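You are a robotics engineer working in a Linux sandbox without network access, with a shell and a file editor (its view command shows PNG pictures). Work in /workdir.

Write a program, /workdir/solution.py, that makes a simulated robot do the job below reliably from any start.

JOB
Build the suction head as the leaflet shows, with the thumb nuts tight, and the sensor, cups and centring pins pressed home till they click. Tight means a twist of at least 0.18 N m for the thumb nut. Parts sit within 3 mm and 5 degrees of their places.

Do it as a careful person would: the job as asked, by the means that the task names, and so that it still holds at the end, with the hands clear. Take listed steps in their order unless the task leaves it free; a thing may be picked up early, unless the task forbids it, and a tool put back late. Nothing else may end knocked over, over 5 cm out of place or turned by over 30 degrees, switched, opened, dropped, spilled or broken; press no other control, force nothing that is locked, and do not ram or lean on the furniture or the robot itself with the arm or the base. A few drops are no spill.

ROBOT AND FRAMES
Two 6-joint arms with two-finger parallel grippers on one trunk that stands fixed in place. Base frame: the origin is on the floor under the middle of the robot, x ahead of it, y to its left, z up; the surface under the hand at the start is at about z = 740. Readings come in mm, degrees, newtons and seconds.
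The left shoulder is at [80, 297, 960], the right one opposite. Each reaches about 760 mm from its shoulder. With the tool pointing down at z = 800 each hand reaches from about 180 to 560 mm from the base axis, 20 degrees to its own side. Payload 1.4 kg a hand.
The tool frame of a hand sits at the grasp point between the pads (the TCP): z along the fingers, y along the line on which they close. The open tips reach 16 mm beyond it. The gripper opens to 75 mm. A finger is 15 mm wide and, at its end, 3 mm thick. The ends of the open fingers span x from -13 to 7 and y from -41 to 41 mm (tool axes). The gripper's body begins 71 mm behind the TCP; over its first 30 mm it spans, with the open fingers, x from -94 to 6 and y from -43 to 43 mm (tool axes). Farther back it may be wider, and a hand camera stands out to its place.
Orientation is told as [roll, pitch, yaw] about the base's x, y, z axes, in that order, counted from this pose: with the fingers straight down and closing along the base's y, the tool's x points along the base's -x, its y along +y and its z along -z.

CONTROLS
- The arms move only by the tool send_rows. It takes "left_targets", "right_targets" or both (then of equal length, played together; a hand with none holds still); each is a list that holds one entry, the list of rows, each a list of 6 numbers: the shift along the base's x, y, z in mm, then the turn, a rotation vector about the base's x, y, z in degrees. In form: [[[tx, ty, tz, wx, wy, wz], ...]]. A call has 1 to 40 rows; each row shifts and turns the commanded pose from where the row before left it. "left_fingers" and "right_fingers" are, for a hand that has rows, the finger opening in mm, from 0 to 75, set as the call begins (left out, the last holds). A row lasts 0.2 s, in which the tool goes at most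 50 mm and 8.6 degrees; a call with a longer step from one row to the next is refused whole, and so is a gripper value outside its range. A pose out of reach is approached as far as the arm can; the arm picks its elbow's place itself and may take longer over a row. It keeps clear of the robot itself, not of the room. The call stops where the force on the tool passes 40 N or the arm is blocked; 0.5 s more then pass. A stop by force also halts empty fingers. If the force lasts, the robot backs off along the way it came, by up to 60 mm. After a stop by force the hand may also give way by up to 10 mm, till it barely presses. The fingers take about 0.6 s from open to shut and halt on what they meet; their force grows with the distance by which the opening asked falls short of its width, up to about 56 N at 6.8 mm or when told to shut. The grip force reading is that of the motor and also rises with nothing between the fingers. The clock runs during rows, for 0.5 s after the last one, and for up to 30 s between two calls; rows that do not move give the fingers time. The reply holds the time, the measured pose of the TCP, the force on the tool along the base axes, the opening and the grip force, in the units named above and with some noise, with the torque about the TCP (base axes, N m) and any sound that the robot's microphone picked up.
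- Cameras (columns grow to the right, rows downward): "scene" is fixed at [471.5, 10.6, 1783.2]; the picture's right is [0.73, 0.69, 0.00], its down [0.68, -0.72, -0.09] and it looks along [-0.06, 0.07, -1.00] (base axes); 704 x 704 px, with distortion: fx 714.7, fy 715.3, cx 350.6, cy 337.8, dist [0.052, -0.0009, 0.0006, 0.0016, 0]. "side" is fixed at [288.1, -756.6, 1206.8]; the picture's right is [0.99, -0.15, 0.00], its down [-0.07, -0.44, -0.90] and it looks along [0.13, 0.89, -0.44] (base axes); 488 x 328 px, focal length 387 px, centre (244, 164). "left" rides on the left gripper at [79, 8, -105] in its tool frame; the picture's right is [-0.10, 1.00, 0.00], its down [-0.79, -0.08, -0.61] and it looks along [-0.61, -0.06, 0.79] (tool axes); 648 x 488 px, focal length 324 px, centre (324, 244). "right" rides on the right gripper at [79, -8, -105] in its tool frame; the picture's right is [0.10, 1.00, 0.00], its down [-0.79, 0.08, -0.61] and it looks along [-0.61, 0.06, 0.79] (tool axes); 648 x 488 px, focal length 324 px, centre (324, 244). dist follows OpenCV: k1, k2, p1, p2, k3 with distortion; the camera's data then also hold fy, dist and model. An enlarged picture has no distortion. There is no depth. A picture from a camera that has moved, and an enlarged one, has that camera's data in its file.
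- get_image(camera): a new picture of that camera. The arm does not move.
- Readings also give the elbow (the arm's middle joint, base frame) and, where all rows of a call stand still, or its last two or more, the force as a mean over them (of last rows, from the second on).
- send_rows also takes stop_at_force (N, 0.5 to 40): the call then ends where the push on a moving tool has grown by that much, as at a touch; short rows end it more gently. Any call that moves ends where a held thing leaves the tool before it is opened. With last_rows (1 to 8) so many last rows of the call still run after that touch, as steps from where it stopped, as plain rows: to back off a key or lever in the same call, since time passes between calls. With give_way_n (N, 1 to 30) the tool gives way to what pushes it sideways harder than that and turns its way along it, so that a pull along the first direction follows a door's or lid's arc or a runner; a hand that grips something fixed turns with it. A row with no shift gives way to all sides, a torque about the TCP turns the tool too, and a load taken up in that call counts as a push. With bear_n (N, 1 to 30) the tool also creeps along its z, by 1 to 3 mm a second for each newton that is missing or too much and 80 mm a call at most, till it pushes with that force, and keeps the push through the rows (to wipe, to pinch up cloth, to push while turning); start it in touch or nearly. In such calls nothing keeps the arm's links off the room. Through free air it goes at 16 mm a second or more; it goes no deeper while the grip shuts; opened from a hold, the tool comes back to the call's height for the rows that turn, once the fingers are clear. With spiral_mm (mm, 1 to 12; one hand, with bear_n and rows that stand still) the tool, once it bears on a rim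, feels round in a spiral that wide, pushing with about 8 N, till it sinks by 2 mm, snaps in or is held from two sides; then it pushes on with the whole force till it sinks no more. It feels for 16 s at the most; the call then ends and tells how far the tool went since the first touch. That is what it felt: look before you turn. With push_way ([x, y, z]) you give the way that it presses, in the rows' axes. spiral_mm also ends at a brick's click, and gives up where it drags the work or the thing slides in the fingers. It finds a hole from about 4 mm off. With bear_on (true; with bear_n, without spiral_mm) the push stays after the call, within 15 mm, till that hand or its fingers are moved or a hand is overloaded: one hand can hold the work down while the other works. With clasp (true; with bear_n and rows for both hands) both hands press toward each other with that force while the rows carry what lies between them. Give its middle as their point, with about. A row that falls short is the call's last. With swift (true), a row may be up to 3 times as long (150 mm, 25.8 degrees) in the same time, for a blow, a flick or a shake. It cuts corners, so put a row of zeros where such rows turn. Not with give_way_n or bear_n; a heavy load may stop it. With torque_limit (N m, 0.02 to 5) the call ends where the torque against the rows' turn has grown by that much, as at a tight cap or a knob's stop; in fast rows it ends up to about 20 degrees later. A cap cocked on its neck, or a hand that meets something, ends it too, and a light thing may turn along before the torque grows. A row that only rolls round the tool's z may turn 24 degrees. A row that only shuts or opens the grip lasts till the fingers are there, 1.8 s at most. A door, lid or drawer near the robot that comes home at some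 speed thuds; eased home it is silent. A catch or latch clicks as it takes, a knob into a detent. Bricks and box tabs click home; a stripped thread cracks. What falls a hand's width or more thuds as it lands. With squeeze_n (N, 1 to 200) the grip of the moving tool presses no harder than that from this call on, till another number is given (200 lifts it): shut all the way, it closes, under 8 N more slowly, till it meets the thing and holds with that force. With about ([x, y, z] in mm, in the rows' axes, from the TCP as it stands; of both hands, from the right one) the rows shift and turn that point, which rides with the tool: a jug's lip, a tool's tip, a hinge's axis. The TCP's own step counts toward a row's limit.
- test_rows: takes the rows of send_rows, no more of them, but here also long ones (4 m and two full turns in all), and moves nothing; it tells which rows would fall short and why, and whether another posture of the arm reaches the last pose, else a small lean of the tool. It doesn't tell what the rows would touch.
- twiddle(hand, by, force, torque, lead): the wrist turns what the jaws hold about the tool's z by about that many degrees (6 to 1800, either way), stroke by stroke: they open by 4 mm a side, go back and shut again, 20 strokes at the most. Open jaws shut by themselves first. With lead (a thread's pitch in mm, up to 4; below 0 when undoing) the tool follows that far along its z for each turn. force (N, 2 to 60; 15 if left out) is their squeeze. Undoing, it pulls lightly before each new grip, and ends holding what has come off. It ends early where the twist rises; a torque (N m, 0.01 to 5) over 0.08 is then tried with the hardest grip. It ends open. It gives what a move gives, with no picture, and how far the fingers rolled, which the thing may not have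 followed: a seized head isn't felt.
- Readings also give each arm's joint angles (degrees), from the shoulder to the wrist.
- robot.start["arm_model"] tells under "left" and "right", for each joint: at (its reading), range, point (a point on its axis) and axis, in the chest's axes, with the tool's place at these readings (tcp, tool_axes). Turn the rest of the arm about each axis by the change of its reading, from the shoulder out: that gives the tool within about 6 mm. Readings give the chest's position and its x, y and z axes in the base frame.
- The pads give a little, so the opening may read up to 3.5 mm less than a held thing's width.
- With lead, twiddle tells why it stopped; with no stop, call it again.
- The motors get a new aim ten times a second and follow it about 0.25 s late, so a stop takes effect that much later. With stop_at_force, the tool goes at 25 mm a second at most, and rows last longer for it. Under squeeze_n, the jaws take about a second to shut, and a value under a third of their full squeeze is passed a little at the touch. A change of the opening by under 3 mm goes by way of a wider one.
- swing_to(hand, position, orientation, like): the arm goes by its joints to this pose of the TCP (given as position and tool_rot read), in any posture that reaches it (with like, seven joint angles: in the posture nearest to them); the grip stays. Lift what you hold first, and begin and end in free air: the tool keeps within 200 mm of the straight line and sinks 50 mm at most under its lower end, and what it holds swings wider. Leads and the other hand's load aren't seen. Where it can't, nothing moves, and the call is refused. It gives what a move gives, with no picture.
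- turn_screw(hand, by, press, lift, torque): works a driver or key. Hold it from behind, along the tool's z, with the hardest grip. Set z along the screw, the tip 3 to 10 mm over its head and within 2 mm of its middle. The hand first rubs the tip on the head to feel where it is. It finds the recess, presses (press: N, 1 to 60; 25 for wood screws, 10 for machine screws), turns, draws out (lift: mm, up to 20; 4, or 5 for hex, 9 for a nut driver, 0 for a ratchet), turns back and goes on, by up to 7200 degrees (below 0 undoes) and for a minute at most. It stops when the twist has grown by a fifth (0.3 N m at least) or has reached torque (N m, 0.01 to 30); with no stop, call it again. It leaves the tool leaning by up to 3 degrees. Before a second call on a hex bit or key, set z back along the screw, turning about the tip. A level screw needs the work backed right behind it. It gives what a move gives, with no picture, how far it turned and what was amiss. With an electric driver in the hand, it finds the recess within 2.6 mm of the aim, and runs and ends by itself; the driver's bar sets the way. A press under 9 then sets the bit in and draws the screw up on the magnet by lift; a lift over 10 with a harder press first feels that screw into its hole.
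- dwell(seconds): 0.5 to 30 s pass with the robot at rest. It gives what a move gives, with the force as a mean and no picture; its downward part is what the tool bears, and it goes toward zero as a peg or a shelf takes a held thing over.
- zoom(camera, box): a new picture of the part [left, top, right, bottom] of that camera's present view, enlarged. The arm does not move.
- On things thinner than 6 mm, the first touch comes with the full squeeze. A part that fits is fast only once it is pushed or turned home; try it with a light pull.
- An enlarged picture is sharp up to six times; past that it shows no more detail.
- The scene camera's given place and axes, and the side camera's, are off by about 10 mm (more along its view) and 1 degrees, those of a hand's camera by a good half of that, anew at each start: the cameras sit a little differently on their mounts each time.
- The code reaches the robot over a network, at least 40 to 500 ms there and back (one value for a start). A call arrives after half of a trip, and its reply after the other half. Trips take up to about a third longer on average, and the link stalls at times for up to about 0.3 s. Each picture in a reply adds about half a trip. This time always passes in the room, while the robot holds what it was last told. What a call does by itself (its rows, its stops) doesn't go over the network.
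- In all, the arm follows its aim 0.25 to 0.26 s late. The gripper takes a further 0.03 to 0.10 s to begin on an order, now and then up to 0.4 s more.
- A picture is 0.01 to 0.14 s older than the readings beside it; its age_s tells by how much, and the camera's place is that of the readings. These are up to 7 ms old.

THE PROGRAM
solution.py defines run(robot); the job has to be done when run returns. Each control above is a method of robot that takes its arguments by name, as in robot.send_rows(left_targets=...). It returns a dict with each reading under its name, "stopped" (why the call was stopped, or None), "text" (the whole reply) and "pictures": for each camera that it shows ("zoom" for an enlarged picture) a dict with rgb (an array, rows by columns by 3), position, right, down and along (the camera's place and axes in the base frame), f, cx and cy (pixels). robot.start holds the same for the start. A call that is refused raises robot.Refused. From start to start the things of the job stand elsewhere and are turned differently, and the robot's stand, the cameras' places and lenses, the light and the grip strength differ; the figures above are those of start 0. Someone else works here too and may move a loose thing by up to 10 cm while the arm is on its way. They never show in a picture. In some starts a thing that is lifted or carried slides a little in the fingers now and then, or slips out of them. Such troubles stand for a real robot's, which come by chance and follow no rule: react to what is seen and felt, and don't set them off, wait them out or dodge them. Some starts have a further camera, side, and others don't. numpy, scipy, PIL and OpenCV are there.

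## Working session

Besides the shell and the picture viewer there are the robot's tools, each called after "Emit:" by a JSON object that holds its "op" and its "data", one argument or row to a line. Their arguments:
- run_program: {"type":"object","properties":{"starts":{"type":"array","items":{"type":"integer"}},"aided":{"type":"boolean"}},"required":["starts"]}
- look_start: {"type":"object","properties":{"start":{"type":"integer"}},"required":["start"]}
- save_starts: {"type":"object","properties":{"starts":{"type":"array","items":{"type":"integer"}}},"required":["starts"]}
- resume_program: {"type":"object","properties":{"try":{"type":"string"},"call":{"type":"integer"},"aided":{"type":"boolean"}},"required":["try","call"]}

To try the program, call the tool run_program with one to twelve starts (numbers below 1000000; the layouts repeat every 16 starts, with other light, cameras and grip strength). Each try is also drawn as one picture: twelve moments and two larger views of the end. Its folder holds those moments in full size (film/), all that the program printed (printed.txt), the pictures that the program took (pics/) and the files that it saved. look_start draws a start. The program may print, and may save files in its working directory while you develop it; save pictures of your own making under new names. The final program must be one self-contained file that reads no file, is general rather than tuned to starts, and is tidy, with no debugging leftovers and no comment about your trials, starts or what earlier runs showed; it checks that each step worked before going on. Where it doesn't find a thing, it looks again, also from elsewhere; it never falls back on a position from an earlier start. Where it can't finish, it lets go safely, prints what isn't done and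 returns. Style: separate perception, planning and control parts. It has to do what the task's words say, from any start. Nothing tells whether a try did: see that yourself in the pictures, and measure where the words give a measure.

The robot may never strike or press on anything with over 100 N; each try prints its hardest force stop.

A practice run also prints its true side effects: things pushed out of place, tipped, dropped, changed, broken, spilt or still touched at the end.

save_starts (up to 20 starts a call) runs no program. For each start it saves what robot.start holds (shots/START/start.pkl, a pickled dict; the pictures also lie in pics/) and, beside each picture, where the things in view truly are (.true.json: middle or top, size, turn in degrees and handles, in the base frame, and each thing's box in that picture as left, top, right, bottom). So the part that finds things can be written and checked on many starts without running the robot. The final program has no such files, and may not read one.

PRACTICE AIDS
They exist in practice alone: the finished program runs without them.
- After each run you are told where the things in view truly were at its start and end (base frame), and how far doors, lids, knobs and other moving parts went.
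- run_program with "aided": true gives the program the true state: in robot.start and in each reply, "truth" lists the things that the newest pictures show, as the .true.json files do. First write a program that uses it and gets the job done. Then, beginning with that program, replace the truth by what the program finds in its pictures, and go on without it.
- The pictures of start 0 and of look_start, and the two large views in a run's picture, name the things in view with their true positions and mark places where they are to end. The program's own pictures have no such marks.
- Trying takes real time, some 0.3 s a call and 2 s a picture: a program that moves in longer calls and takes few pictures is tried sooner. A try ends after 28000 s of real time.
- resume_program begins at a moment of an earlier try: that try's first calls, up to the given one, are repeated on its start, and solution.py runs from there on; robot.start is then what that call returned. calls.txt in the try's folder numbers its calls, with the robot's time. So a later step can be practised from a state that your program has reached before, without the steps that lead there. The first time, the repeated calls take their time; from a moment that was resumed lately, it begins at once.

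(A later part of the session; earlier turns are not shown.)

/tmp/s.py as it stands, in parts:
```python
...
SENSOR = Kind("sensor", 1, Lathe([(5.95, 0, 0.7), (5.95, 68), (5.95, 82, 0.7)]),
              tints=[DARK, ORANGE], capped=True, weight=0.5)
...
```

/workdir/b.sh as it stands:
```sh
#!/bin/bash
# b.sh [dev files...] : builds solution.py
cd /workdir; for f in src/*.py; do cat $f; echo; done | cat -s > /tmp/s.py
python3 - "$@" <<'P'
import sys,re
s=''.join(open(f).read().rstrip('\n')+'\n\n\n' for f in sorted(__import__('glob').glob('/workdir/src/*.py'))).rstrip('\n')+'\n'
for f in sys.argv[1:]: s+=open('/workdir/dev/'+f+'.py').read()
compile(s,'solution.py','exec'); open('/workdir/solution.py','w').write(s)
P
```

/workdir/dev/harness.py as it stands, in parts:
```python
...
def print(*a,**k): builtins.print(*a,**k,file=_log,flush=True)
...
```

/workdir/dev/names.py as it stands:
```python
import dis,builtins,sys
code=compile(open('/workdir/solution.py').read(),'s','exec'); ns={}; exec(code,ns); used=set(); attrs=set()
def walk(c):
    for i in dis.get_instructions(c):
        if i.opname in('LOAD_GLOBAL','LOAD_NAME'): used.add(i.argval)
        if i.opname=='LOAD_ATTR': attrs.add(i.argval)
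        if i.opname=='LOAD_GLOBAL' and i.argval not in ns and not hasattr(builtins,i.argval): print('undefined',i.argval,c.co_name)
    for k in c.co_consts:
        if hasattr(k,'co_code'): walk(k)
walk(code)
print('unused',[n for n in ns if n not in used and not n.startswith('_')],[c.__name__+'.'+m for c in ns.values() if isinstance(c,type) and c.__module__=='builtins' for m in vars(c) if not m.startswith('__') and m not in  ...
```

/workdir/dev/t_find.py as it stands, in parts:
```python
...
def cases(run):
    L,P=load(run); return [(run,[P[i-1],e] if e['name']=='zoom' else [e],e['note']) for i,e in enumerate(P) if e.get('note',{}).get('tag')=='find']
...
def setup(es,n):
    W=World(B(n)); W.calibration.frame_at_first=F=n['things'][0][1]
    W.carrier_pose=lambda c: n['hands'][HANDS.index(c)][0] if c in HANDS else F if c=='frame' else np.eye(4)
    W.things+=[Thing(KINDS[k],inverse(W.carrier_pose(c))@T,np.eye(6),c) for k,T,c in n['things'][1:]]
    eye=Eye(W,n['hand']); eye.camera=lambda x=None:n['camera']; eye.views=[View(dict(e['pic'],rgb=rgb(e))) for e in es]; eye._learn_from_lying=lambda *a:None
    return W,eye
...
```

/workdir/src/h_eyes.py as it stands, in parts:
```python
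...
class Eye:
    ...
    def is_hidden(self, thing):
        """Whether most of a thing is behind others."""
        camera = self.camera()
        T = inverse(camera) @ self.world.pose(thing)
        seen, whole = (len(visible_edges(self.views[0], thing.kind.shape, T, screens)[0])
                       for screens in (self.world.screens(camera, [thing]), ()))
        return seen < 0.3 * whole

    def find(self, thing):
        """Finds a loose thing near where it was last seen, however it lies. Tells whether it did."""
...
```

```bash
cd /workdir && grep -h '^SEAT thumb.*True' runs/021_*/log.txt | awk '{printf "%s ", $4}'; echo; grep -B8 '^SEAT thumb.*True' runs/021_start104/log.txt | grep 'tighten\|SEAT\|inspect' | cut -c1-150; cd dev; python3 - <<'EOF'
from t_find import *
import glob
for r in sorted(glob.glob('/workdir/runs/021_*')):
    for run,es,n in cases(r.split('/')[-1]):
        W,eye=setup(es,n); th=W.things[n['which']]
        if eye.is_hidden(th): print(run,es[-1]['n'],th.kind.name,'hidden')
        if th.kind is SENSOR: print(run[-3:],es[-1]['n'],eye.find(th),np.round(getattr(eye,'last',(0,0))[:2],2).tolist(),end=' | ')
EOF
```

```text
0.1 1.2 1.1 0.5 1.1 0.8 0.1 0.7 0.1 -0.2 0.0 0.5 0.3 0.8 1.3 0.9 0.5 0.2 1.2 0.1 0.5 0.4 0.7 1.4 -0.2 1.1 -0.6 0.9 1.2 0.6 0.1 -0.9 -0.4 -0.4 -0.2 2.3 0.4 0.2 0.7 1.0 0.6 0.4 
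 tighten 2.21 [  8.   1.  -2.   3.  -2. -24.] [-0.13, -0.12, 0.31] 
 tighten 1.83 [  7.  -1.   1.   2.  -3. -28.] [-0.2, -0.15, 0.38] 
 tighten 1.71 [  8.  -0.   0.   1.  -4. -29.] [-0.15, -0.23, 0.41] 
  inspect True [[0.05, 0.09, 0.69]] tilt 0.4
SEAT thumb nut 0.7 True  1546
 tighten 2.01 [-7.  0. -0.  5. -3. 26.] [0.06, -0.16, 0.39] 
 tighten 1.79 [-7. -1.  1.  3. -2. 28.] [-0.01, -0.1, 0.42] 
 tighten 1.4 [-7.  0. -1.  4. -2. 32.] [-0.03, -0.09, 0.42] 
  inspect True [[-0.04, 0.18, 0.08]] tilt 0.5
SEAT thumb nut 0.1 True  1842
 tighten 2.12 [-7. -1.  2.  3.  2. 24.] [-0.57, 0.69, 0.09] 
 tighten 1.84 [-8. -0.  2.  2.  2. 27.] [-0.55, 0.73, 0.12] 
 tighten 1.83 [-7.  0.  0.  4.  3. 27.] [-0.55, 0.77, 0.1] 
  inspect True [[0.19, 0.11, -0.16]] tilt 0.1
SEAT thumb nut -0.2 True  2131
 tighten 2.1 [  6.  -0.  -0.   3.   0. -25.] [0.03, 0.25, 0.33] 
 tighten 1.61 [  6.  -1.   1.   1.  -3. -31.] [-0.03, 0.38, 0.35] 
 tighten 1.41 [  6.  -0.  -0.   1.  -2. -32.] [-0.02, 0.45, 0.41] 
  inspect True [[-0.05, 0.08, 0.02]] tilt 0.4
SEAT thumb nut 0.0 True  2434
100 55 True [0.99, 0.8] | 021_start100 711 thumb nut hidden
102 58 True [1.04, 0.86] | 103 56 False [0, 0] | 103 68 False [0, 0] | 103 84 False [0, 0] | 103 96 False [0, 0] | 103 108 False [0, 0] | 103 120 False [0, 0] | 103 132 True [0.88, 0.63] | 103 148 True [0.73, 0.44] | 103 151 False [0, 0] | 103 163 False [0, 0] | 103 175 False [0, 0] | 103 187 False [0, 0] | 103 199 False [0, 0] | 104 52 True [0.97, 0.79] | 106 55 True [1.05, 0.85] | 107 70 True [1.04, 0.85] | 108 61 True [0.95, 0.78] | 109 28 True [1.09, 0.92] | 110 71 True [1.05, 0.85] | 021_start110 499 thumb nut hidden
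021_start110 512 thumb nut hidden
021_start110 542 thumb nut hidden
021_start110 777 thumb nut hidden
021_start110 906 thumb nut hidden
111 54 True [1.0, 0.81] | t96 77 True [1.05, 0.85] | t98 28 True [1.01, 0.85] | 
```

```bash
cd /workdir && ./b.sh harness && python3 dev/names.py; wc -l solution.py src/*.py; ls runs | tail -5
```

```text
unused ['run', 'resume'] []
  3111 solution.py
    17 src/a_head.py
   298 src/b_geom.py
   146 src/c_shapes.py
   246 src/d_fit.py
   180 src/f_arm.py
   186 src/g_world.py
   206 src/h_eyes.py
   266 src/i_survey.py
   286 src/k_plan.py
   239 src/l_route.py
   235 src/m_control.py
   198 src/n_skills.py
   124 src/o_nuts.py
   384 src/p_job.py
  6122 total
021_start109
021_start110
021_start111
021_start96
021_start98
```

Emit:
{"op": "run_program", "data": {
  "starts": [113,114,115,116,117,119,120,121,123,124,126,127]
}}

```text
start 113: the program ran to its end; ended at 2583 s after 1082 calls; force stops 0; side effects: none; picture: runs/023_start113/film.png
truly, at the start (base frame, mm): suction head frame middle [445.0, 37.0, 785.0], turned -87.0 degrees; vacuum block middle [294.0, -274.0, 766.0], turned -47.0 degrees; spacer sleeve middle [386.0, 410.0, 762.0], turned 53.0 degrees; spacer sleeve middle [397.0, 250.0, 762.0], turned -88.0 degrees; spacer sleeve middle [407.0, 187.0, 762.0], turned 174.0 degrees; spacer sleeve middle [620.0, 52.0, 762.0], turned 68.0 degrees; cup rail middle [325.0, 109.0, 756.0], turned 83.0 degrees; cup rail middle [567.0, 32.0, 756.0], turned -93.0 degrees; tray sensor middle [518.0, -221.0, 793.0], turned 87.0 degrees; thumb nut middle [620.0, 250.0, 748.0], turned -58.0 degrees; thumb nut middle [274.0, 372.0, 748.0], turned 138.0 degrees; thumb nut middle [511.0, 247.0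, 748.0], turned 149.0 degrees; thumb nut middle [635.0, 196.0, 748.0], turned -139.0 degrees; suction cup middle [491.0, -160.0, 766.0], turned -66.0 degrees; suction cup middle [474.0, -262.0, 754.0], turned 166.0 degrees; suction cup middle [347.0, -211.0, 766.0], turned 152.0 degrees
truly, at the end (base frame, mm): suction head frame middle [446.0, 38.0, 785.0], turned -87.0 degrees; vacuum block middle [444.0, 66.0, 774.0], turned 92.0 degrees; spacer sleeve middle [496.0, 140.0, 776.0], turned -1.0 degrees; spacer sleeve middle [506.0, -60.0, 776.0], turned -87.0 degrees; spacer sleeve middle [386.0, 135.0, 776.0], turned 84.0 degrees; spacer sleeve middle [395.0, -64.0, 776.0], turned 102.0 degrees; cup rail middle [500.0, 39.0, 815.0], turned 93.0 degrees; cup rail middle [391.0, 36.0, 815.0], turned -88.0 degrees; tray sensor middle [447.0, 0.0, 795.0], turned 116.0 degrees; thumb nut middle [505.0, -60.0, 823.0], turned -64.0 degrees; thumb nut middle [386.0, 135.0, 823.0], turned 146.0 degrees; thumb nut middle [395.0, -65.0, 823.0], turned -127.0 degrees; thumb nut middle [496.0, 140.0, 823.0], turned -101.0 degrees; suction cup middle [391.0, 36.0, 837.0], turned -36.0 degrees; suction cup middle [393.0, -19.0, 837.0], turned 157.0 degrees; suction cup middle [498.0, 94.0, 837.0], turned -164.0 degrees
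  trouble at the seat Trouble('the spacer sleeve does not show in the fingers')
TROUBLE 490 Blocked('the arm fell short')
TROUBLE 492 Blocked('the arm fell short')
  doubt thumb nut 1002
cpu 371 calls 1082
END 20 of 20, t 2576.2 troubles 2

start 114: the program ran to its end; ended at 2259 s after 1100 calls; force stops 0; side effects: none; picture: runs/023_start114/film.png
truly, at the start (base frame, mm): suction head frame middle [479.0, 15.0, 785.0], turned -90.0 degrees; vacuum block middle [598.0, -297.0, 772.0], turned 94.0 degrees; spacer sleeve middle [593.0, 316.0, 762.0], turned -145.0 degrees; spacer sleeve middle [278.0, 180.0, 762.0], turned -135.0 degrees; spacer sleeve middle [384.0, 340.0, 762.0], turned -90.0 degrees; spacer sleeve middle [587.0, 142.0, 762.0], turned 55.0 degrees; cup rail middle [297.0, -48.0, 756.0], turned -84.0 degrees; cup rail middle [594.0, -27.0, 756.0], turned 84.0 degrees; tray sensor middle [551.0, -301.0, 793.0], turned 92.0 degrees; thumb nut middle [492.0, 326.0, 748.0], turned -100.0 degrees; thumb nut middle [267.0, 314.0, 748.0], turned 141.0 degrees; thumb nut middle [542.0, 265.0, 760.0], turned 180.0 degrees; thumb nut middle [266.0, 103.0, 748.0], turned 94.0 degrees; suction cup middle [372.0, -405.0, 754.0], turned -73.0 degrees; suction cup middle [562.0, -367.0, 754.0], turned -21.0 degrees; suction cup middle [485.0, -321.0, 766.0], turned 144.0 degrees
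truly, at the end (base frame, mm): suction head frame middle [474.0, 13.0, 785.0], turned -97.0 degrees; vacuum block middle [478.0, 41.0, 774.0], turned -97.0 degrees; spacer sleeve middle [407.0, -80.0, 776.0], turned -180.0 degrees; spacer sleeve middle [516.0, -93.0, 776.0], turned -146.0 degrees; spacer sleeve middle [432.0, 118.0, 776.0], turned 144.0 degrees; spacer sleeve middle [541.0, 106.0, 776.0], turned 138.0 degrees; cup rail middle [420.0, 20.0, 815.0], turned -97.0 degrees; cup rail middle [529.0, 6.0, 815.0], turned 83.0 degrees; tray sensor middle [470.0, -25.0, 795.0], turned 124.0 degrees; thumb nut middle [541.0, 105.0, 823.0], turned -43.0 degrees; thumb nut middle [407.0, -80.0, 823.0], turned 152.0 degrees; thumb nut middle [432.0, 119.0, 823.0], turned -134.0 degrees; thumb nut middle [517.0, -93.0, 823.0], turned 85.0 degrees; suction cup middle [522.0, -49.0, 837.0], turned -25.0 degrees; suction cup middle [420.0, 20.0, 837.0], turned 28.0 degrees; suction cup middle [427.0, 74.0, 837.0], turned -159.0 degrees
TROUBLE 826 Astray('the suction cup is not where it was')
TROUBLE 890 Astray('the suction cup is not where it was')
cpu 412 calls 1100
END 20 of 20, t 2257.0 troubles 2

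start 115: the program ran to its end; ended at 2331 s after 1049 calls; force stops 0; side effects: none; picture: runs/023_start115/film.png
truly, at the start (base frame, mm): suction head frame middle [428.0, -78.0, 785.0], turned -91.0 degrees; vacuum block middle [541.0, -245.0, 769.0], turned 57.0 degrees; spacer sleeve middle [635.0, 104.0, 762.0], turned 62.0 degrees; spacer sleeve middle [618.0, -6.0, 762.0], turned -176.0 degrees; spacer sleeve middle [498.0, 259.0, 762.0], turned -155.0 degrees; spacer sleeve middle [650.0, 168.0, 762.0], turned -134.0 degrees; cup rail middle [307.0, -109.0, 756.0], turned -97.0 degrees; cup rail middle [580.0, -75.0, 756.0], turned -90.0 degrees; tray sensor middle [545.0, -360.0, 793.0], turned 90.0 degrees; thumb nut middle [294.0, 84.0, 748.0], turned 1.0 degrees; thumb nut middle [567.0, 97.0, 760.0], turned -146.0 degrees; thumb nut middle [426.0, 227.0, 748.0], turned 91.0 degrees; thumb nut middle [586.0, 264.0, 748.0], turned -98.0 degrees; suction cup middle [284.0, -265.0, 754.0], turned 32.0 degrees; suction cup middle [556.0, -413.0, 754.0], turned 74.0 degrees; suction cup middle [501.0, -411.0, 754.0], turned 89.0 degrees
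truly, at the end (base frame, mm): suction head frame middle [426.0, -79.0, 785.0], turned -92.0 degrees; vacuum block middle [427.0, -51.0, 774.0], turned 88.0 degrees; spacer sleeve middle [485.0, 19.0, 776.0], turned 89.0 degrees; spacer sleeve middle [476.0, -181.0, 776.0], turned -179.0 degrees; spacer sleeve middle [376.0, 24.0, 776.0], turned 81.0 degrees; spacer sleeve middle [367.0, -176.0, 776.0], turned -126.0 degrees; cup rail middle [372.0, -76.0, 815.0], turned -93.0 degrees; cup rail middle [481.0, -81.0, 815.0], turned -93.0 degrees; tray sensor middle [425.0, -117.0, 795.0], turned 120.0 degrees; thumb nut middle [477.0, -181.0, 823.0], turned -21.0 degrees; thumb nut middle [486.0, 19.0, 823.0], turned -46.0 degrees; thumb nut middle [376.0, 23.0, 823.0], turned -153.0 degrees; thumb nut middle [367.0, -176.0, 823.0], turned -99.0 degrees; suction cup middle [369.0, -131.0, 837.0], turned 124.0 degrees; suction cup middle [481.0, -81.0, 837.0], turned 85.0 degrees; suction cup middle [374.0, -21.0, 837.0], turned 114.0 degrees
TROUBLE 310 Astray('the fingers did not get the thumb nut')
TROUBLE 329 Astray('the fingers did not get the thumb nut')
  doubt suction cup 979
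  doubt suction cup 983
cpu 460 calls 1049
END 20 of 20, t 2327.9 troubles 2

start 116: the program ran to its end; ended at 2398 s after 1048 calls; force stops 0; side effects: none; picture: runs/023_start116/film.png
truly, at the start (base frame, mm): suction head frame middle [420.0, 158.0, 785.0], turned -97.0 degrees; vacuum block middle [484.0, -13.0, 769.0], turned -31.0 degrees; spacer sleeve middle [469.0, 370.0, 774.0], turned -123.0 degrees; spacer sleeve middle [595.0, 350.0, 762.0], turned 53.0 degrees; spacer sleeve middle [397.0, 470.0, 748.0], turned 0.0 degrees; spacer sleeve middle [506.0, 473.0, 748.0], turned 180.0 degrees; cup rail middle [283.0, 137.0, 756.0], turned -96.0 degrees; cup rail middle [540.0, 140.0, 756.0], turned 92.0 degrees; tray sensor middle [525.0, -124.0, 793.0], turned 95.0 degrees; thumb nut middle [581.0, 437.0, 748.0], turned -84.0 degrees; thumb nut middle [589.0, 129.0, 748.0], turned -7.0 degrees; thumb nut middle [239.0, 474.0, 748.0], turned 64.0 degrees; thumb nut middle [546.0, 484.0, 748.0], turned -75.0 degrees; suction cup middle [215.0, 147.0, 754.0], turned 28.0 degrees; suction cup middle [266.0, -52.0, 754.0], turned -75.0 degrees; suction cup middle [387.0, 6.0, 754.0], turned -158.0 degrees
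truly, at the end (base frame, mm): suction head frame middle [420.0, 158.0, 785.0], turned -99.0 degrees; vacuum block middle [424.0, 185.0, 774.0], turned -99.0 degrees; spacer sleeve middle [350.0, 68.0, 776.0], turned 150.0 degrees; spacer sleeve middle [489.0, 249.0, 776.0], turned 62.0 degrees; spacer sleeve middle [381.0, 266.0, 776.0], turned -97.0 degrees; spacer sleeve middle [458.0, 51.0, 776.0], turned -55.0 degrees; cup rail middle [365.0, 166.0, 815.0], turned -99.0 degrees; cup rail middle [474.0, 150.0, 815.0], turned -99.0 degrees; tray sensor middle [414.0, 121.0, 795.0], turned 121.0 degrees; thumb nut middle [458.0, 51.0, 823.0], turned -36.0 degrees; thumb nut middle [350.0, 68.0, 823.0], turned 81.0 degrees; thumb nut middle [381.0, 266.0, 823.0], turned 112.0 degrees; thumb nut middle [490.0, 248.0, 823.0], turned -5.0 degrees; suction cup middle [374.0, 220.0, 837.0], turned -7.0 degrees; suction cup middle [465.0, 96.0, 837.0], turned -37.0 degrees; suction cup middle [474.0, 150.0, 837.0], turned -125.0 degrees
TROUBLE 131 Astray('the spacer sleeve is not where it was')
TROUBLE 313 Blocked('the arm fell short')
cpu 412 calls 1048
END 20 of 20, t 2393.8 troubles 2

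start 117: the program ran to its end; ended at 2136 s after 1054 calls; force stops 0; side effects: none; picture: runs/023_start117/film.png
truly, at the start (base frame, mm): suction head frame middle [456.0, 63.0, 785.0], turned -92.0 degrees; vacuum block middle [586.0, -290.0, 760.0], turned -140.0 degrees; spacer sleeve middle [632.0, 338.0, 748.0], turned 89.0 degrees; spacer sleeve middle [572.0, 223.0, 762.0], turned -47.0 degrees; spacer sleeve middle [405.0, 299.0, 774.0], turned -151.0 degrees; spacer sleeve middle [505.0, 412.0, 762.0], turned 8.0 degrees; cup rail middle [340.0, 67.0, 756.0], turned -92.0 degrees; cup rail middle [606.0, 78.0, 756.0], turned -94.0 degrees; tray sensor middle [545.0, -210.0, 793.0], turned 90.0 degrees; thumb nut middle [570.0, 397.0, 751.0], turned 6.0 degrees; thumb nut middle [342.0, 452.0, 748.0], turned -66.0 degrees; thumb nut middle [332.0, 284.0, 760.0], turned -145.0 degrees; thumb nut middle [422.0, 430.0, 748.0], turned -157.0 degrees; suction cup middle [525.0, -270.0, 754.0], turned 76.0 degrees; suction cup middle [611.0, -77.0, 754.0], turned -115.0 degrees; suction cup middle [291.0, -106.0, 754.0], turned -98.0 degrees
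truly, at the end (base frame, mm): suction head frame middle [456.0, 63.0, 785.0], turned -93.0 degrees; vacuum block middle [457.0, 91.0, 774.0], turned -93.0 degrees; spacer sleeve middle [396.0, -34.0, 776.0], turned -107.0 degrees; spacer sleeve middle [505.0, -40.0, 776.0], turned -98.0 degrees; spacer sleeve middle [407.0, 166.0, 776.0], turned 162.0 degrees; spacer sleeve middle [516.0, 160.0, 776.0], turned -26.0 degrees; cup rail middle [511.0, 61.0, 815.0], turned -93.0 degrees; cup rail middle [401.0, 65.0, 815.0], turned -93.0 degrees; tray sensor middle [454.0, 25.0, 795.0], turned 117.0 degrees; thumb nut middle [395.0, -34.0, 823.0], turned -54.0 degrees; thumb nut middle [516.0, 160.0, 823.0], turned -119.0 degrees; thumb nut middle [505.0, -40.0, 823.0], turned -127.0 degrees; thumb nut middle [406.0, 166.0, 823.0], turned -168.0 degrees; suction cup middle [401.0, 65.0, 837.0], turned 88.0 degrees; suction cup middle [404.0, 120.0, 837.0], turned -87.0 degrees; suction cup middle [514.0, 116.0, 837.0], turned -64.0 degrees
cpu 384 calls 1054
END 20 of 20, t 2134.6 troubles 0

start 119: the program ran to its end; ended at 2793 s after 1301 calls; force stops 0; side effects: none; picture: runs/023_start119/film.png
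truly, at the start (base frame, mm): suction head frame middle [500.0, -75.0, 785.0], turned -90.0 degrees; vacuum block middle [418.0, -237.0, 768.0], turned 131.0 degrees; spacer sleeve middle [418.0, 92.0, 762.0], turned 46.0 degrees; spacer sleeve middle [659.0, 112.0, 762.0], turned 99.0 degrees; spacer sleeve middle [454.0, 313.0, 748.0], turned 171.0 degrees; spacer sleeve middle [314.0, 222.0, 762.0], turned 164.0 degrees; cup rail middle [371.0, -17.0, 756.0], turned -89.0 degrees; cup rail middle [665.0, -57.0, 756.0], turned 95.0 degrees; tray sensor middle [595.0, -360.0, 793.0], turned 90.0 degrees; thumb nut middle [322.0, 89.0, 748.0], turned 156.0 degrees; thumb nut middle [528.0, 128.0, 748.0], turned -24.0 degrees; thumb nut middle [586.0, 81.0, 748.0], turned -144.0 degrees; thumb nut middle [695.0, 248.0, 751.0], turned 33.0 degrees; suction cup middle [363.0, -445.0, 754.0], turned -136.0 degrees; suction cup middle [573.0, -237.0, 754.0], turned -159.0 degrees; suction cup middle [348.0, -336.0, 755.0], turned -135.0 degrees
truly, at the end (base frame, mm): suction head frame middle [500.0, -70.0, 785.0], turned -91.0 degrees; vacuum block middle [500.0, -43.0, 774.0], turned 89.0 degrees; spacer sleeve middle [553.0, -171.0, 776.0], turned 47.0 degrees; spacer sleeve middle [443.0, -169.0, 776.0], turned 28.0 degrees; spacer sleeve middle [556.0, 29.0, 776.0], turned 123.0 degrees; spacer sleeve middle [446.0, 31.0, 776.0], turned 82.0 degrees; cup rail middle [444.0, -69.0, 815.0], turned -91.0 degrees; cup rail middle [554.0, -71.0, 815.0], turned 89.0 degrees; tray sensor middle [499.0, -108.0, 795.0], turned 117.0 degrees; thumb nut middle [443.0, -170.0, 823.0], turned 162.0 degrees; thumb nut middle [446.0, 30.0, 823.0], turned -64.0 degrees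; thumb nut middle [556.0, 29.0, 823.0], turned -98.0 degrees; thumb nut middle [737.0, 248.0, 752.0], turned -21.0 degrees; suction cup middle [363.0, -445.0, 754.0], turned -136.0 degrees; suction cup middle [573.0, -237.0, 754.0], turned -159.0 degrees; suction cup middle [348.0, -336.0, 755.0], turned -135.0 degrees
TROUBLE 107 Astray('the fingers did not get the spacer sleeve')
TROUBLE 128 Astray('the fingers did not get the spacer sleeve')
TROUBLE 218 Astray('the fingers did not get the spacer sleeve')
TROUBLE 271 Astray('the spacer sleeve is not where it was')
TROUBLE 294 Astray('the spacer sleeve is not where it was')
TROUBLE 325 Astray('the spacer sleeve is not where it was')
TROUBLE 361 Astray('no spacer sleeve can be taken')
TROUBLE 439 Astray('no spacer sleeve can be taken')
TROUBLE 475 Astray('no spacer sleeve can be taken')
TROUBLE 555 Lost('the part has left the fingers')
TROUBLE 576 Lost('the part has left the fingers')
TROUBLE 638 Lost('the part has left the fingers')
TROUBLE 691 Astray('the fingers did not get the thumb nut')
TROUBLE 817 Blocked('stopped in row 1 (left hand): the held thing left the tool; the commanded pose is now the measured on
TROUBLE 856 Blocked('stopped in row 1 (left hand): the held thing left the tool; the commanded pose is now the measured on
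TROUBLE 1091 Astray('the fingers did not get the thumb nut')
TROUBLE 1213 Astray('no thumb nut can be taken')
TROUBLE 1223 Astray('no thumb nut can be taken')
TROUBLE 1235 Astray('the thumb nut is not where it was')
TROUBLE 1245 Astray('no thumb nut can be taken')
cpu 995 calls 1301
END 11 of 20, t 2639.6 troubles 29

start 120: the program ran to its end; ended at 2102 s after 1019 calls; force stops 0; side effects: none; picture: runs/023_start120/film.png
truly, at the start (base frame, mm): suction head frame middle [439.0, 30.0, 785.0], turned -94.0 degrees; vacuum block middle [454.0, -319.0, 767.0], turned 73.0 degrees; spacer sleeve middle [584.0, 161.0, 762.0], turned 140.0 degrees; spacer sleeve middle [526.0, 288.0, 774.0], turned -46.0 degrees; spacer sleeve middle [302.0, 204.0, 762.0], turned -29.0 degrees; spacer sleeve middle [626.0, 275.0, 762.0], turned 10.0 degrees; cup rail middle [277.0, 54.0, 756.0], turned 92.0 degrees; cup rail middle [582.0, -12.0, 756.0], turned -74.0 degrees; tray sensor middle [545.0, -260.0, 793.0], turned 90.0 degrees; thumb nut middle [619.0, 235.0, 748.0], turned 25.0 degrees; thumb nut middle [439.0, 201.0, 748.0], turned 41.0 degrees; thumb nut middle [321.0, 280.0, 760.0], turned 148.0 degrees; thumb nut middle [349.0, 392.0, 748.0], turned 93.0 degrees; suction cup middle [283.0, -177.0, 754.0], turned 92.0 degrees; suction cup middle [609.0, -328.0, 754.0], turned 17.0 degrees; suction cup middle [266.0, -267.0, 754.0], turned -165.0 degrees
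truly, at the end (base frame, mm): suction head frame middle [440.0, 31.0, 785.0], turned -95.0 degrees; vacuum block middle [443.0, 60.0, 774.0], turned -95.0 degrees; spacer sleeve middle [504.0, 126.0, 776.0], turned 113.0 degrees; spacer sleeve middle [395.0, 136.0, 776.0], turned 160.0 degrees; spacer sleeve middle [486.0, -73.0, 776.0], turned -42.0 degrees; spacer sleeve middle [377.0, -64.0, 776.0], turned -28.0 degrees; cup rail middle [386.0, 37.0, 815.0], turned 85.0 degrees; cup rail middle [495.0, 26.0, 815.0], turned -95.0 degrees; tray sensor middle [437.0, -6.0, 795.0], turned 117.0 degrees; thumb nut middle [377.0, -63.0, 823.0], turned 63.0 degrees; thumb nut middle [504.0, 126.0, 823.0], turned -178.0 degrees; thumb nut middle [486.0, -73.0, 823.0], turned 173.0 degrees; thumb nut middle [395.0, 136.0, 823.0], turned 92.0 degrees; suction cup middle [381.0, -18.0, 837.0], turned 77.0 degrees; suction cup middle [490.0, -29.0, 837.0], turned 51.0 degrees; suction cup middle [391.0, 92.0, 837.0], turned 123.0 degrees
TROUBLE 574 Blocked('the arm fell short')
cpu 419 calls 1019
END 20 of 20, t 2100.9 troubles 1

start 121: the program ran to its end; ended at 2190 s after 1059 calls; force stops 0; side effects: none; picture: runs/023_start121/film.png
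truly, at the start (base frame, mm): suction head frame middle [470.0, 125.0, 785.0], turned -93.0 degrees; vacuum block middle [313.0, -65.0, 772.0], turned 50.0 degrees; spacer sleeve middle [321.0, 482.0, 762.0], turned 112.0 degrees; spacer sleeve middle [278.0, 418.0, 762.0], turned 3.0 degrees; spacer sleeve middle [487.0, 316.0, 774.0], turned 143.0 degrees; spacer sleeve middle [576.0, 401.0, 774.0], turned 130.0 degrees; cup rail middle [287.0, 129.0, 756.0], turned 97.0 degrees; cup rail middle [580.0, 154.0, 756.0], turned -89.0 degrees; tray sensor middle [545.0, -160.0, 793.0], turned 90.0 degrees; thumb nut middle [511.0, 453.0, 748.0], turned -153.0 degrees; thumb nut middle [623.0, 418.0, 748.0], turned 104.0 degrees; thumb nut middle [369.0, 499.0, 748.0], turned -158.0 degrees; thumb nut middle [354.0, 151.0, 748.0], turned 177.0 degrees; suction cup middle [604.0, -167.0, 754.0], turned -36.0 degrees; suction cup middle [524.0, -234.0, 754.0], turned -156.0 degrees; suction cup middle [338.0, -205.0, 754.0], turned 8.0 degrees
truly, at the end (base frame, mm): suction head frame middle [470.0, 125.0, 785.0], turned -94.0 degrees; vacuum block middle [472.0, 153.0, 774.0], turned 86.0 degrees; spacer sleeve middle [519.0, 21.0, 776.0], turned 36.0 degrees; spacer sleeve middle [409.0, 29.0, 776.0], turned -99.0 degrees; spacer sleeve middle [422.0, 228.0, 776.0], turned 148.0 degrees; spacer sleeve middle [532.0, 221.0, 776.0], turned 49.0 degrees; cup rail middle [416.0, 129.0, 815.0], turned 86.0 degrees; cup rail middle [525.0, 122.0, 815.0], turned -94.0 degrees; tray sensor middle [467.0, 87.0, 795.0], turned 116.0 degrees; thumb nut middle [422.0, 229.0, 823.0], turned 154.0 degrees; thumb nut middle [408.0, 29.0, 823.0], turned 85.0 degrees; thumb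 nut middle [532.0, 221.0, 823.0], turned -177.0 degrees; thumb nut middle [518.0, 21.0, 823.0], turned -157.0 degrees; suction cup middle [416.0, 129.0, 837.0], turned 15.0 degrees; suction cup middle [420.0, 184.0, 837.0], turned -111.0 degrees; suction cup middle [529.0, 177.0, 837.0], turned 63.0 degrees
TROUBLE 933 Astray('the suction cup is not where it was')
cpu 393 calls 1059
END 20 of 20, t 2187.6 troubles 1

start 123: the program ran to its end; ended at 2750 s after 1308 calls; force stops 0; side effects: none; picture: runs/023_start123/film.png
truly, at the start (base frame, mm): suction head frame middle [522.0, 46.0, 785.0], turned -90.0 degrees; vacuum block middle [416.0, -311.0, 766.0], turned 173.0 degrees; spacer sleeve middle [596.0, 365.0, 748.0], turned -14.0 degrees; spacer sleeve middle [343.0, 322.0, 762.0], turned 143.0 degrees; spacer sleeve middle [457.0, 335.0, 774.0], turned -4.0 degrees; spacer sleeve middle [647.0, 366.0, 762.0], turned 129.0 degrees; cup rail middle [372.0, 29.0, 756.0], turned -92.0 degrees; cup rail middle [659.0, 26.0, 756.0], turned -103.0 degrees; tray sensor middle [595.0, -260.0, 793.0], turned 90.0 degrees; thumb nut middle [498.0, 178.0, 755.0], turned -161.0 degrees; thumb nut middle [319.0, 273.0, 748.0], turned 118.0 degrees; thumb nut middle [448.0, 177.0, 755.0], turned -85.0 degrees; thumb nut middle [670.0, 290.0, 748.0], turned -129.0 degrees; suction cup middle [467.0, -186.0, 766.0], turned -136.0 degrees; suction cup middle [557.0, -281.0, 766.0], turned 17.0 degrees; suction cup middle [675.0, -118.0, 754.0], turned -97.0 degrees
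truly, at the end (base frame, mm): suction head frame middle [522.0, 46.0, 785.0], turned -91.0 degrees; vacuum block middle [523.0, 74.0, 774.0], turned -91.0 degrees; spacer sleeve middle [574.0, -56.0, 776.0], turned -75.0 degrees; spacer sleeve middle [470.0, 147.0, 776.0], turned 40.0 degrees; spacer sleeve middle [579.0, 144.0, 776.0], turned -7.0 degrees; spacer sleeve middle [465.0, -53.0, 776.0], turned 84.0 degrees; cup rail middle [468.0, 48.0, 815.0], turned -91.0 degrees; cup rail middle [578.0, 45.0, 815.0], turned -91.0 degrees; tray sensor middle [521.0, 8.0, 795.0], turned 119.0 degrees; thumb nut middle [575.0, -55.0, 823.0], turned 9.0 degrees; thumb nut middle [580.0, 145.0, 823.0], turned -162.0 degrees; thumb nut middle [465.0, -53.0, 823.0], turned -157.0 degrees; thumb nut middle [470.0, 147.0, 823.0], turned -37.0 degrees; suction cup middle [578.0, 45.0, 837.0], turned -106.0 degrees; suction cup middle [466.0, -7.0, 837.0], turned 50.0 degrees; suction cup middle [576.0, -10.0, 837.0], turned -73.0 degrees
TROUBLE 593 Astray('the fingers did not get the thumb nut')
cpu 499 calls 1308
END 20 of 20, t 2746.8 troubles 1

start 124: the program ran to its end; ended at 2470 s after 1064 calls; force stops 0; side effects: none; picture: runs/023_start124/film.png
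truly, at the start (base frame, mm): suction head frame middle [399.0, 61.0, 785.0], turned -78.0 degrees; vacuum block middle [527.0, -276.0, 766.0], turned -65.0 degrees; spacer sleeve middle [342.0, 223.0, 762.0], turned -14.0 degrees; spacer sleeve middle [570.0, 288.0, 762.0], turned 88.0 degrees; spacer sleeve middle [410.0, 236.0, 748.0], turned 0.0 degrees; spacer sleeve middle [215.0, 180.0, 762.0], turned 150.0 degrees; cup rail middle [267.0, 107.0, 756.0], turned 93.0 degrees; cup rail middle [530.0, 75.0, 756.0], turned -90.0 degrees; tray sensor middle [495.0, -210.0, 793.0], turned 90.0 degrees; thumb nut middle [610.0, 325.0, 748.0], turned 73.0 degrees; thumb nut middle [582.0, 154.0, 748.0], turned 70.0 degrees; thumb nut middle [582.0, 417.0, 748.0], turned 50.0 degrees; thumb nut middle [527.0, 420.0, 748.0], turned 139.0 degrees; suction cup middle [227.0, -94.0, 754.0], turned 17.0 degrees; suction cup middle [582.0, -247.0, 754.0], turned 171.0 degrees; suction cup middle [402.0, -283.0, 754.0], turned -42.0 degrees
truly, at the end (base frame, mm): suction head frame middle [398.0, 61.0, 785.0], turned -78.0 degrees; vacuum block middle [392.0, 87.0, 774.0], turned 102.0 degrees; spacer sleeve middle [365.0, -49.0, 776.0], turned -42.0 degrees; spacer sleeve middle [474.0, -26.0, 776.0], turned 54.0 degrees; spacer sleeve middle [324.0, 147.0, 776.0], turned -12.0 degrees; spacer sleeve middle [431.0, 170.0, 776.0], turned -83.0 degrees; cup rail middle [344.0, 49.0, 815.0], turned 102.0 degrees; cup rail middle [453.0, 72.0, 815.0], turned -78.0 degrees; tray sensor middle [406.0, 23.0, 795.0], turned 124.0 degrees; thumb nut middle [473.0, -26.0, 823.0], turned 70.0 degrees; thumb nut middle [365.0, -49.0, 823.0], turned 115.0 degrees; thumb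 nut middle [324.0, 147.0, 823.0], turned 58.0 degrees; thumb nut middle [431.0, 170.0, 823.0], turned 74.0 degrees; suction cup middle [355.0, -5.0, 837.0], turned -65.0 degrees; suction cup middle [464.0, 18.0, 837.0], turned -153.0 degrees; suction cup middle [344.0, 49.0, 837.0], turned 6.0 degrees
cpu 372 calls 1064
END 20 of 20, t 2464.6 troubles 0

start 126: the program ran to its end; ended at 2385 s after 1071 calls; force stops 0; side effects: none; picture: runs/023_start126/film.png
truly, at the start (base frame, mm): suction head frame middle [477.0, 125.0, 785.0], turned -88.0 degrees; vacuum block middle [538.0, -246.0, 768.0], turned -82.0 degrees; spacer sleeve middle [641.0, 272.0, 762.0], turned -109.0 degrees; spacer sleeve middle [348.0, 388.0, 774.0], turned -172.0 degrees; spacer sleeve middle [531.0, 457.0, 762.0], turned 177.0 degrees; spacer sleeve middle [341.0, 478.0, 762.0], turned 74.0 degrees; cup rail middle [320.0, 159.0, 756.0], turned -74.0 degrees; cup rail middle [607.0, 79.0, 756.0], turned -89.0 degrees; tray sensor middle [587.0, -195.0, 793.0], turned 95.0 degrees; thumb nut middle [443.0, 279.0, 748.0], turned -100.0 degrees; thumb nut middle [323.0, 304.0, 752.0], turned -172.0 degrees; thumb nut middle [592.0, 282.0, 748.0], turned 95.0 degrees; thumb nut middle [415.0, 461.0, 752.0], turned -178.0 degrees; suction cup middle [461.0, -277.0, 752.0], turned 102.0 degrees; suction cup middle [404.0, -38.0, 754.0], turned -40.0 degrees; suction cup middle [656.0, -188.0, 754.0], turned 41.0 degrees
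truly, at the end (base frame, mm): suction head frame middle [477.0, 125.0, 785.0], turned -88.0 degrees; vacuum block middle [475.0, 153.0, 774.0], turned -88.0 degrees; spacer sleeve middle [535.0, 27.0, 776.0], turned -130.0 degrees; spacer sleeve middle [425.0, 23.0, 776.0], turned -51.0 degrees; spacer sleeve middle [529.0, 227.0, 776.0], turned -177.0 degrees; spacer sleeve middle [419.0, 223.0, 776.0], turned -17.0 degrees; cup rail middle [422.0, 123.0, 815.0], turned -88.0 degrees; cup rail middle [532.0, 127.0, 815.0], turned -88.0 degrees; tray sensor middle [478.0, 87.0, 795.0], turned 126.0 degrees; thumb nut middle [528.0, 227.0, 823.0], turned -114.0 degrees; thumb nut middle [425.0, 24.0, 823.0], turned -55.0 degrees; thumb nut middle [535.0, 27.0, 823.0], turned 157.0 degrees; thumb nut middle [418.0, 224.0, 823.0], turned -160.0 degrees; suction cup middle [422.0, 123.0, 837.0], turned -29.0 degrees; suction cup middle [532.0, 127.0, 837.0], turned -45.0 degrees; suction cup middle [534.0, 72.0, 837.0], turned 41.0 degrees
TROUBLE 119 Astray('the spacer sleeve is not where it was')
TROUBLE 264 Astray('the cup rail is not where it was')
cpu 389 calls 1071
END 20 of 20, t 2381.0 troubles 2

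start 127: the program ran to its end; ended at 2106 s after 1069 calls; force stops 0; side effects: none; picture: runs/023_start127/film.png
truly, at the start (base frame, mm): suction head frame middle [375.0, 55.0, 785.0], turned -89.0 degrees; vacuum block middle [489.0, -85.0, 767.0], turned 94.0 degrees; spacer sleeve middle [516.0, 419.0, 762.0], turned 62.0 degrees; spacer sleeve middle [223.0, 371.0, 762.0], turned -155.0 degrees; spacer sleeve middle [570.0, 191.0, 762.0], turned 15.0 degrees; spacer sleeve middle [362.0, 386.0, 774.0], turned 26.0 degrees; cup rail middle [266.0, 112.0, 756.0], turned -90.0 degrees; cup rail middle [495.0, 102.0, 756.0], turned 81.0 degrees; tray sensor middle [495.0, -210.0, 793.0], turned 90.0 degrees; thumb nut middle [239.0, 281.0, 748.0], turned -112.0 degrees; thumb nut middle [403.0, 229.0, 748.0], turned 59.0 degrees; thumb nut middle [520.0, 371.0, 760.0], turned -166.0 degrees; thumb nut middle [344.0, 319.0, 760.0], turned 14.0 degrees; suction cup middle [404.0, -91.0, 752.0], turned -159.0 degrees; suction cup middle [442.0, -160.0, 766.0], turned -68.0 degrees; suction cup middle [483.0, -286.0, 754.0], turned 104.0 degrees
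truly, at the end (base frame, mm): suction head frame middle [373.0, 54.0, 785.0], turned -90.0 degrees; vacuum block middle [373.0, 82.0, 774.0], turned 90.0 degrees; spacer sleeve middle [317.0, -46.0, 776.0], turned 12.0 degrees; spacer sleeve middle [428.0, 154.0, 776.0], turned -119.0 degrees; spacer sleeve middle [428.0, -46.0, 776.0], turned 6.0 degrees; spacer sleeve middle [318.0, 155.0, 776.0], turned -118.0 degrees; cup rail middle [318.0, 54.0, 815.0], turned -91.0 degrees; cup rail middle [428.0, 54.0, 815.0], turned 89.0 degrees; tray sensor middle [373.0, 16.0, 795.0], turned 115.0 degrees; thumb nut middle [318.0, 154.0, 823.0], turned -96.0 degrees; thumb nut middle [427.0, -46.0, 823.0], turned 72.0 degrees; thumb nut middle [317.0, -46.0, 823.0], turned 145.0 degrees; thumb nut middle [428.0, 154.0, 823.0], turned -94.0 degrees; suction cup middle [317.0, -1.0, 837.0], turned 106.0 degrees; suction cup middle [318.0, 109.0, 837.0], turned -22.0 degrees; suction cup middle [428.0, 54.0, 837.0], turned 143.0 degrees
  doubt suction cup 999
cpu 407 calls 1069
END 20 of 20, t 2104.7 troubles 0
```

```bash
cd /workdir; cp solution.py dev/solution_023.py; cat lg.sh; cut -c1-170 runs/023_start119/log.txt | grep -n "TROUBLE\|^CK\|STEP" | head -80; wc -l runs/023_start119/log.txt
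```

```text
#!/bin/bash
# lg.sh run from to [v]: log between checkpoints
awk -v a=$2 -v b=$3 '/^CK /{n=$2} n>=a&&n<=b' /workdir/runs/$1/log.txt | if [ -n "$4" ]; then cat; else grep -v '^   ' | grep -v '^  frame 0.[6-9]\|^  learnt'; fi | cut -c1-${W:-170}
1:CK 2
44:CK 42
75:CK 62
87:CK 71
115:CK 89
119:CK 99
129:TROUBLE 107 Astray('the fingers did not get the spacer sleeve')
130:CK 107
147:TROUBLE 128 Astray('the fingers did not get the spacer sleeve')
148:CK 128
162:CK 146
200:CK 170
211:CK 179
253:CK 205
268:TROUBLE 218 Astray('the fingers did not get the spacer sleeve')
269:CK 218
282:CK 235
326:CK 262
334:TROUBLE 271 Astray('the spacer sleeve is not where it was')
335:CK 271
346:TROUBLE 294 Astray('the spacer sleeve is not where it was')
347:CK 294
361:TROUBLE 325 Astray('the spacer sleeve is not where it was')
362:CK 325
375:TROUBLE 361 Astray('no spacer sleeve can be taken')
376:CK 361
387:TROUBLE 380 Astray('the spacer sleeve is not where it was')
388:CK 380
399:TROUBLE 403 Astray('the spacer sleeve is not where it was')
400:CK 403
413:TROUBLE 439 Astray('no spacer sleeve can be taken')
414:CK 439
427:TROUBLE 475 Astray('no spacer sleeve can be taken')
428:CK 475
443:CK 498
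500:CK 536
504:CK 546
515:CK 553
518:TROUBLE 555 Lost('the part has left the fingers')
519:CK 557
532:CK 574
535:TROUBLE 576 Lost('the part has left the fingers')
536:CK 578
549:CK 594
607:CK 630
617:CK 636
620:TROUBLE 638 Lost('the part has left the fingers')
621:CK 640
634:CK 656
669:CK 674
673:CK 684
682:TROUBLE 691 Astray('the fingers did not get the thumb nut')
683:CK 691
703:CK 715
710:CK 719
738:CK 738
801:TROUBLE 817 Blocked('stopped in row 1 (left hand): the held thing left the tool; the commanded pose is now the measured on
803:CK 820
832:TROUBLE 856 Blocked('stopped in row 1 (left hand): the held thing left the tool; the commanded pose is now the measured on
834:CK 859
862:CK 891
872:CK 898
921:CK 934
1029:CK 1082
1039:TROUBLE 1091 Astray('the fingers did not get the thumb nut')
1040:CK 1091
1054:CK 1109
1083:CK 1128
1153:CK 1213
1154:TROUBLE 1213 Astray('no thumb nut can be taken')
1155:CK 1213
1159:TROUBLE 1223 Astray('no thumb nut can be taken')
1160:CK 1223
1167:TROUBLE 1235 Astray('the thumb nut is not where it was')
1168:CK 1235
1172:TROUBLE 1245 Astray('no thumb nut can be taken')
1173:CK 1245
1176:TROUBLE 1253 Astray('no thumb nut can be taken')
1177:CK 1253
1180:TROUBLE 1261 Astray('no thumb nut can be taken')
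1204 runs/023_start119/log.txt
```

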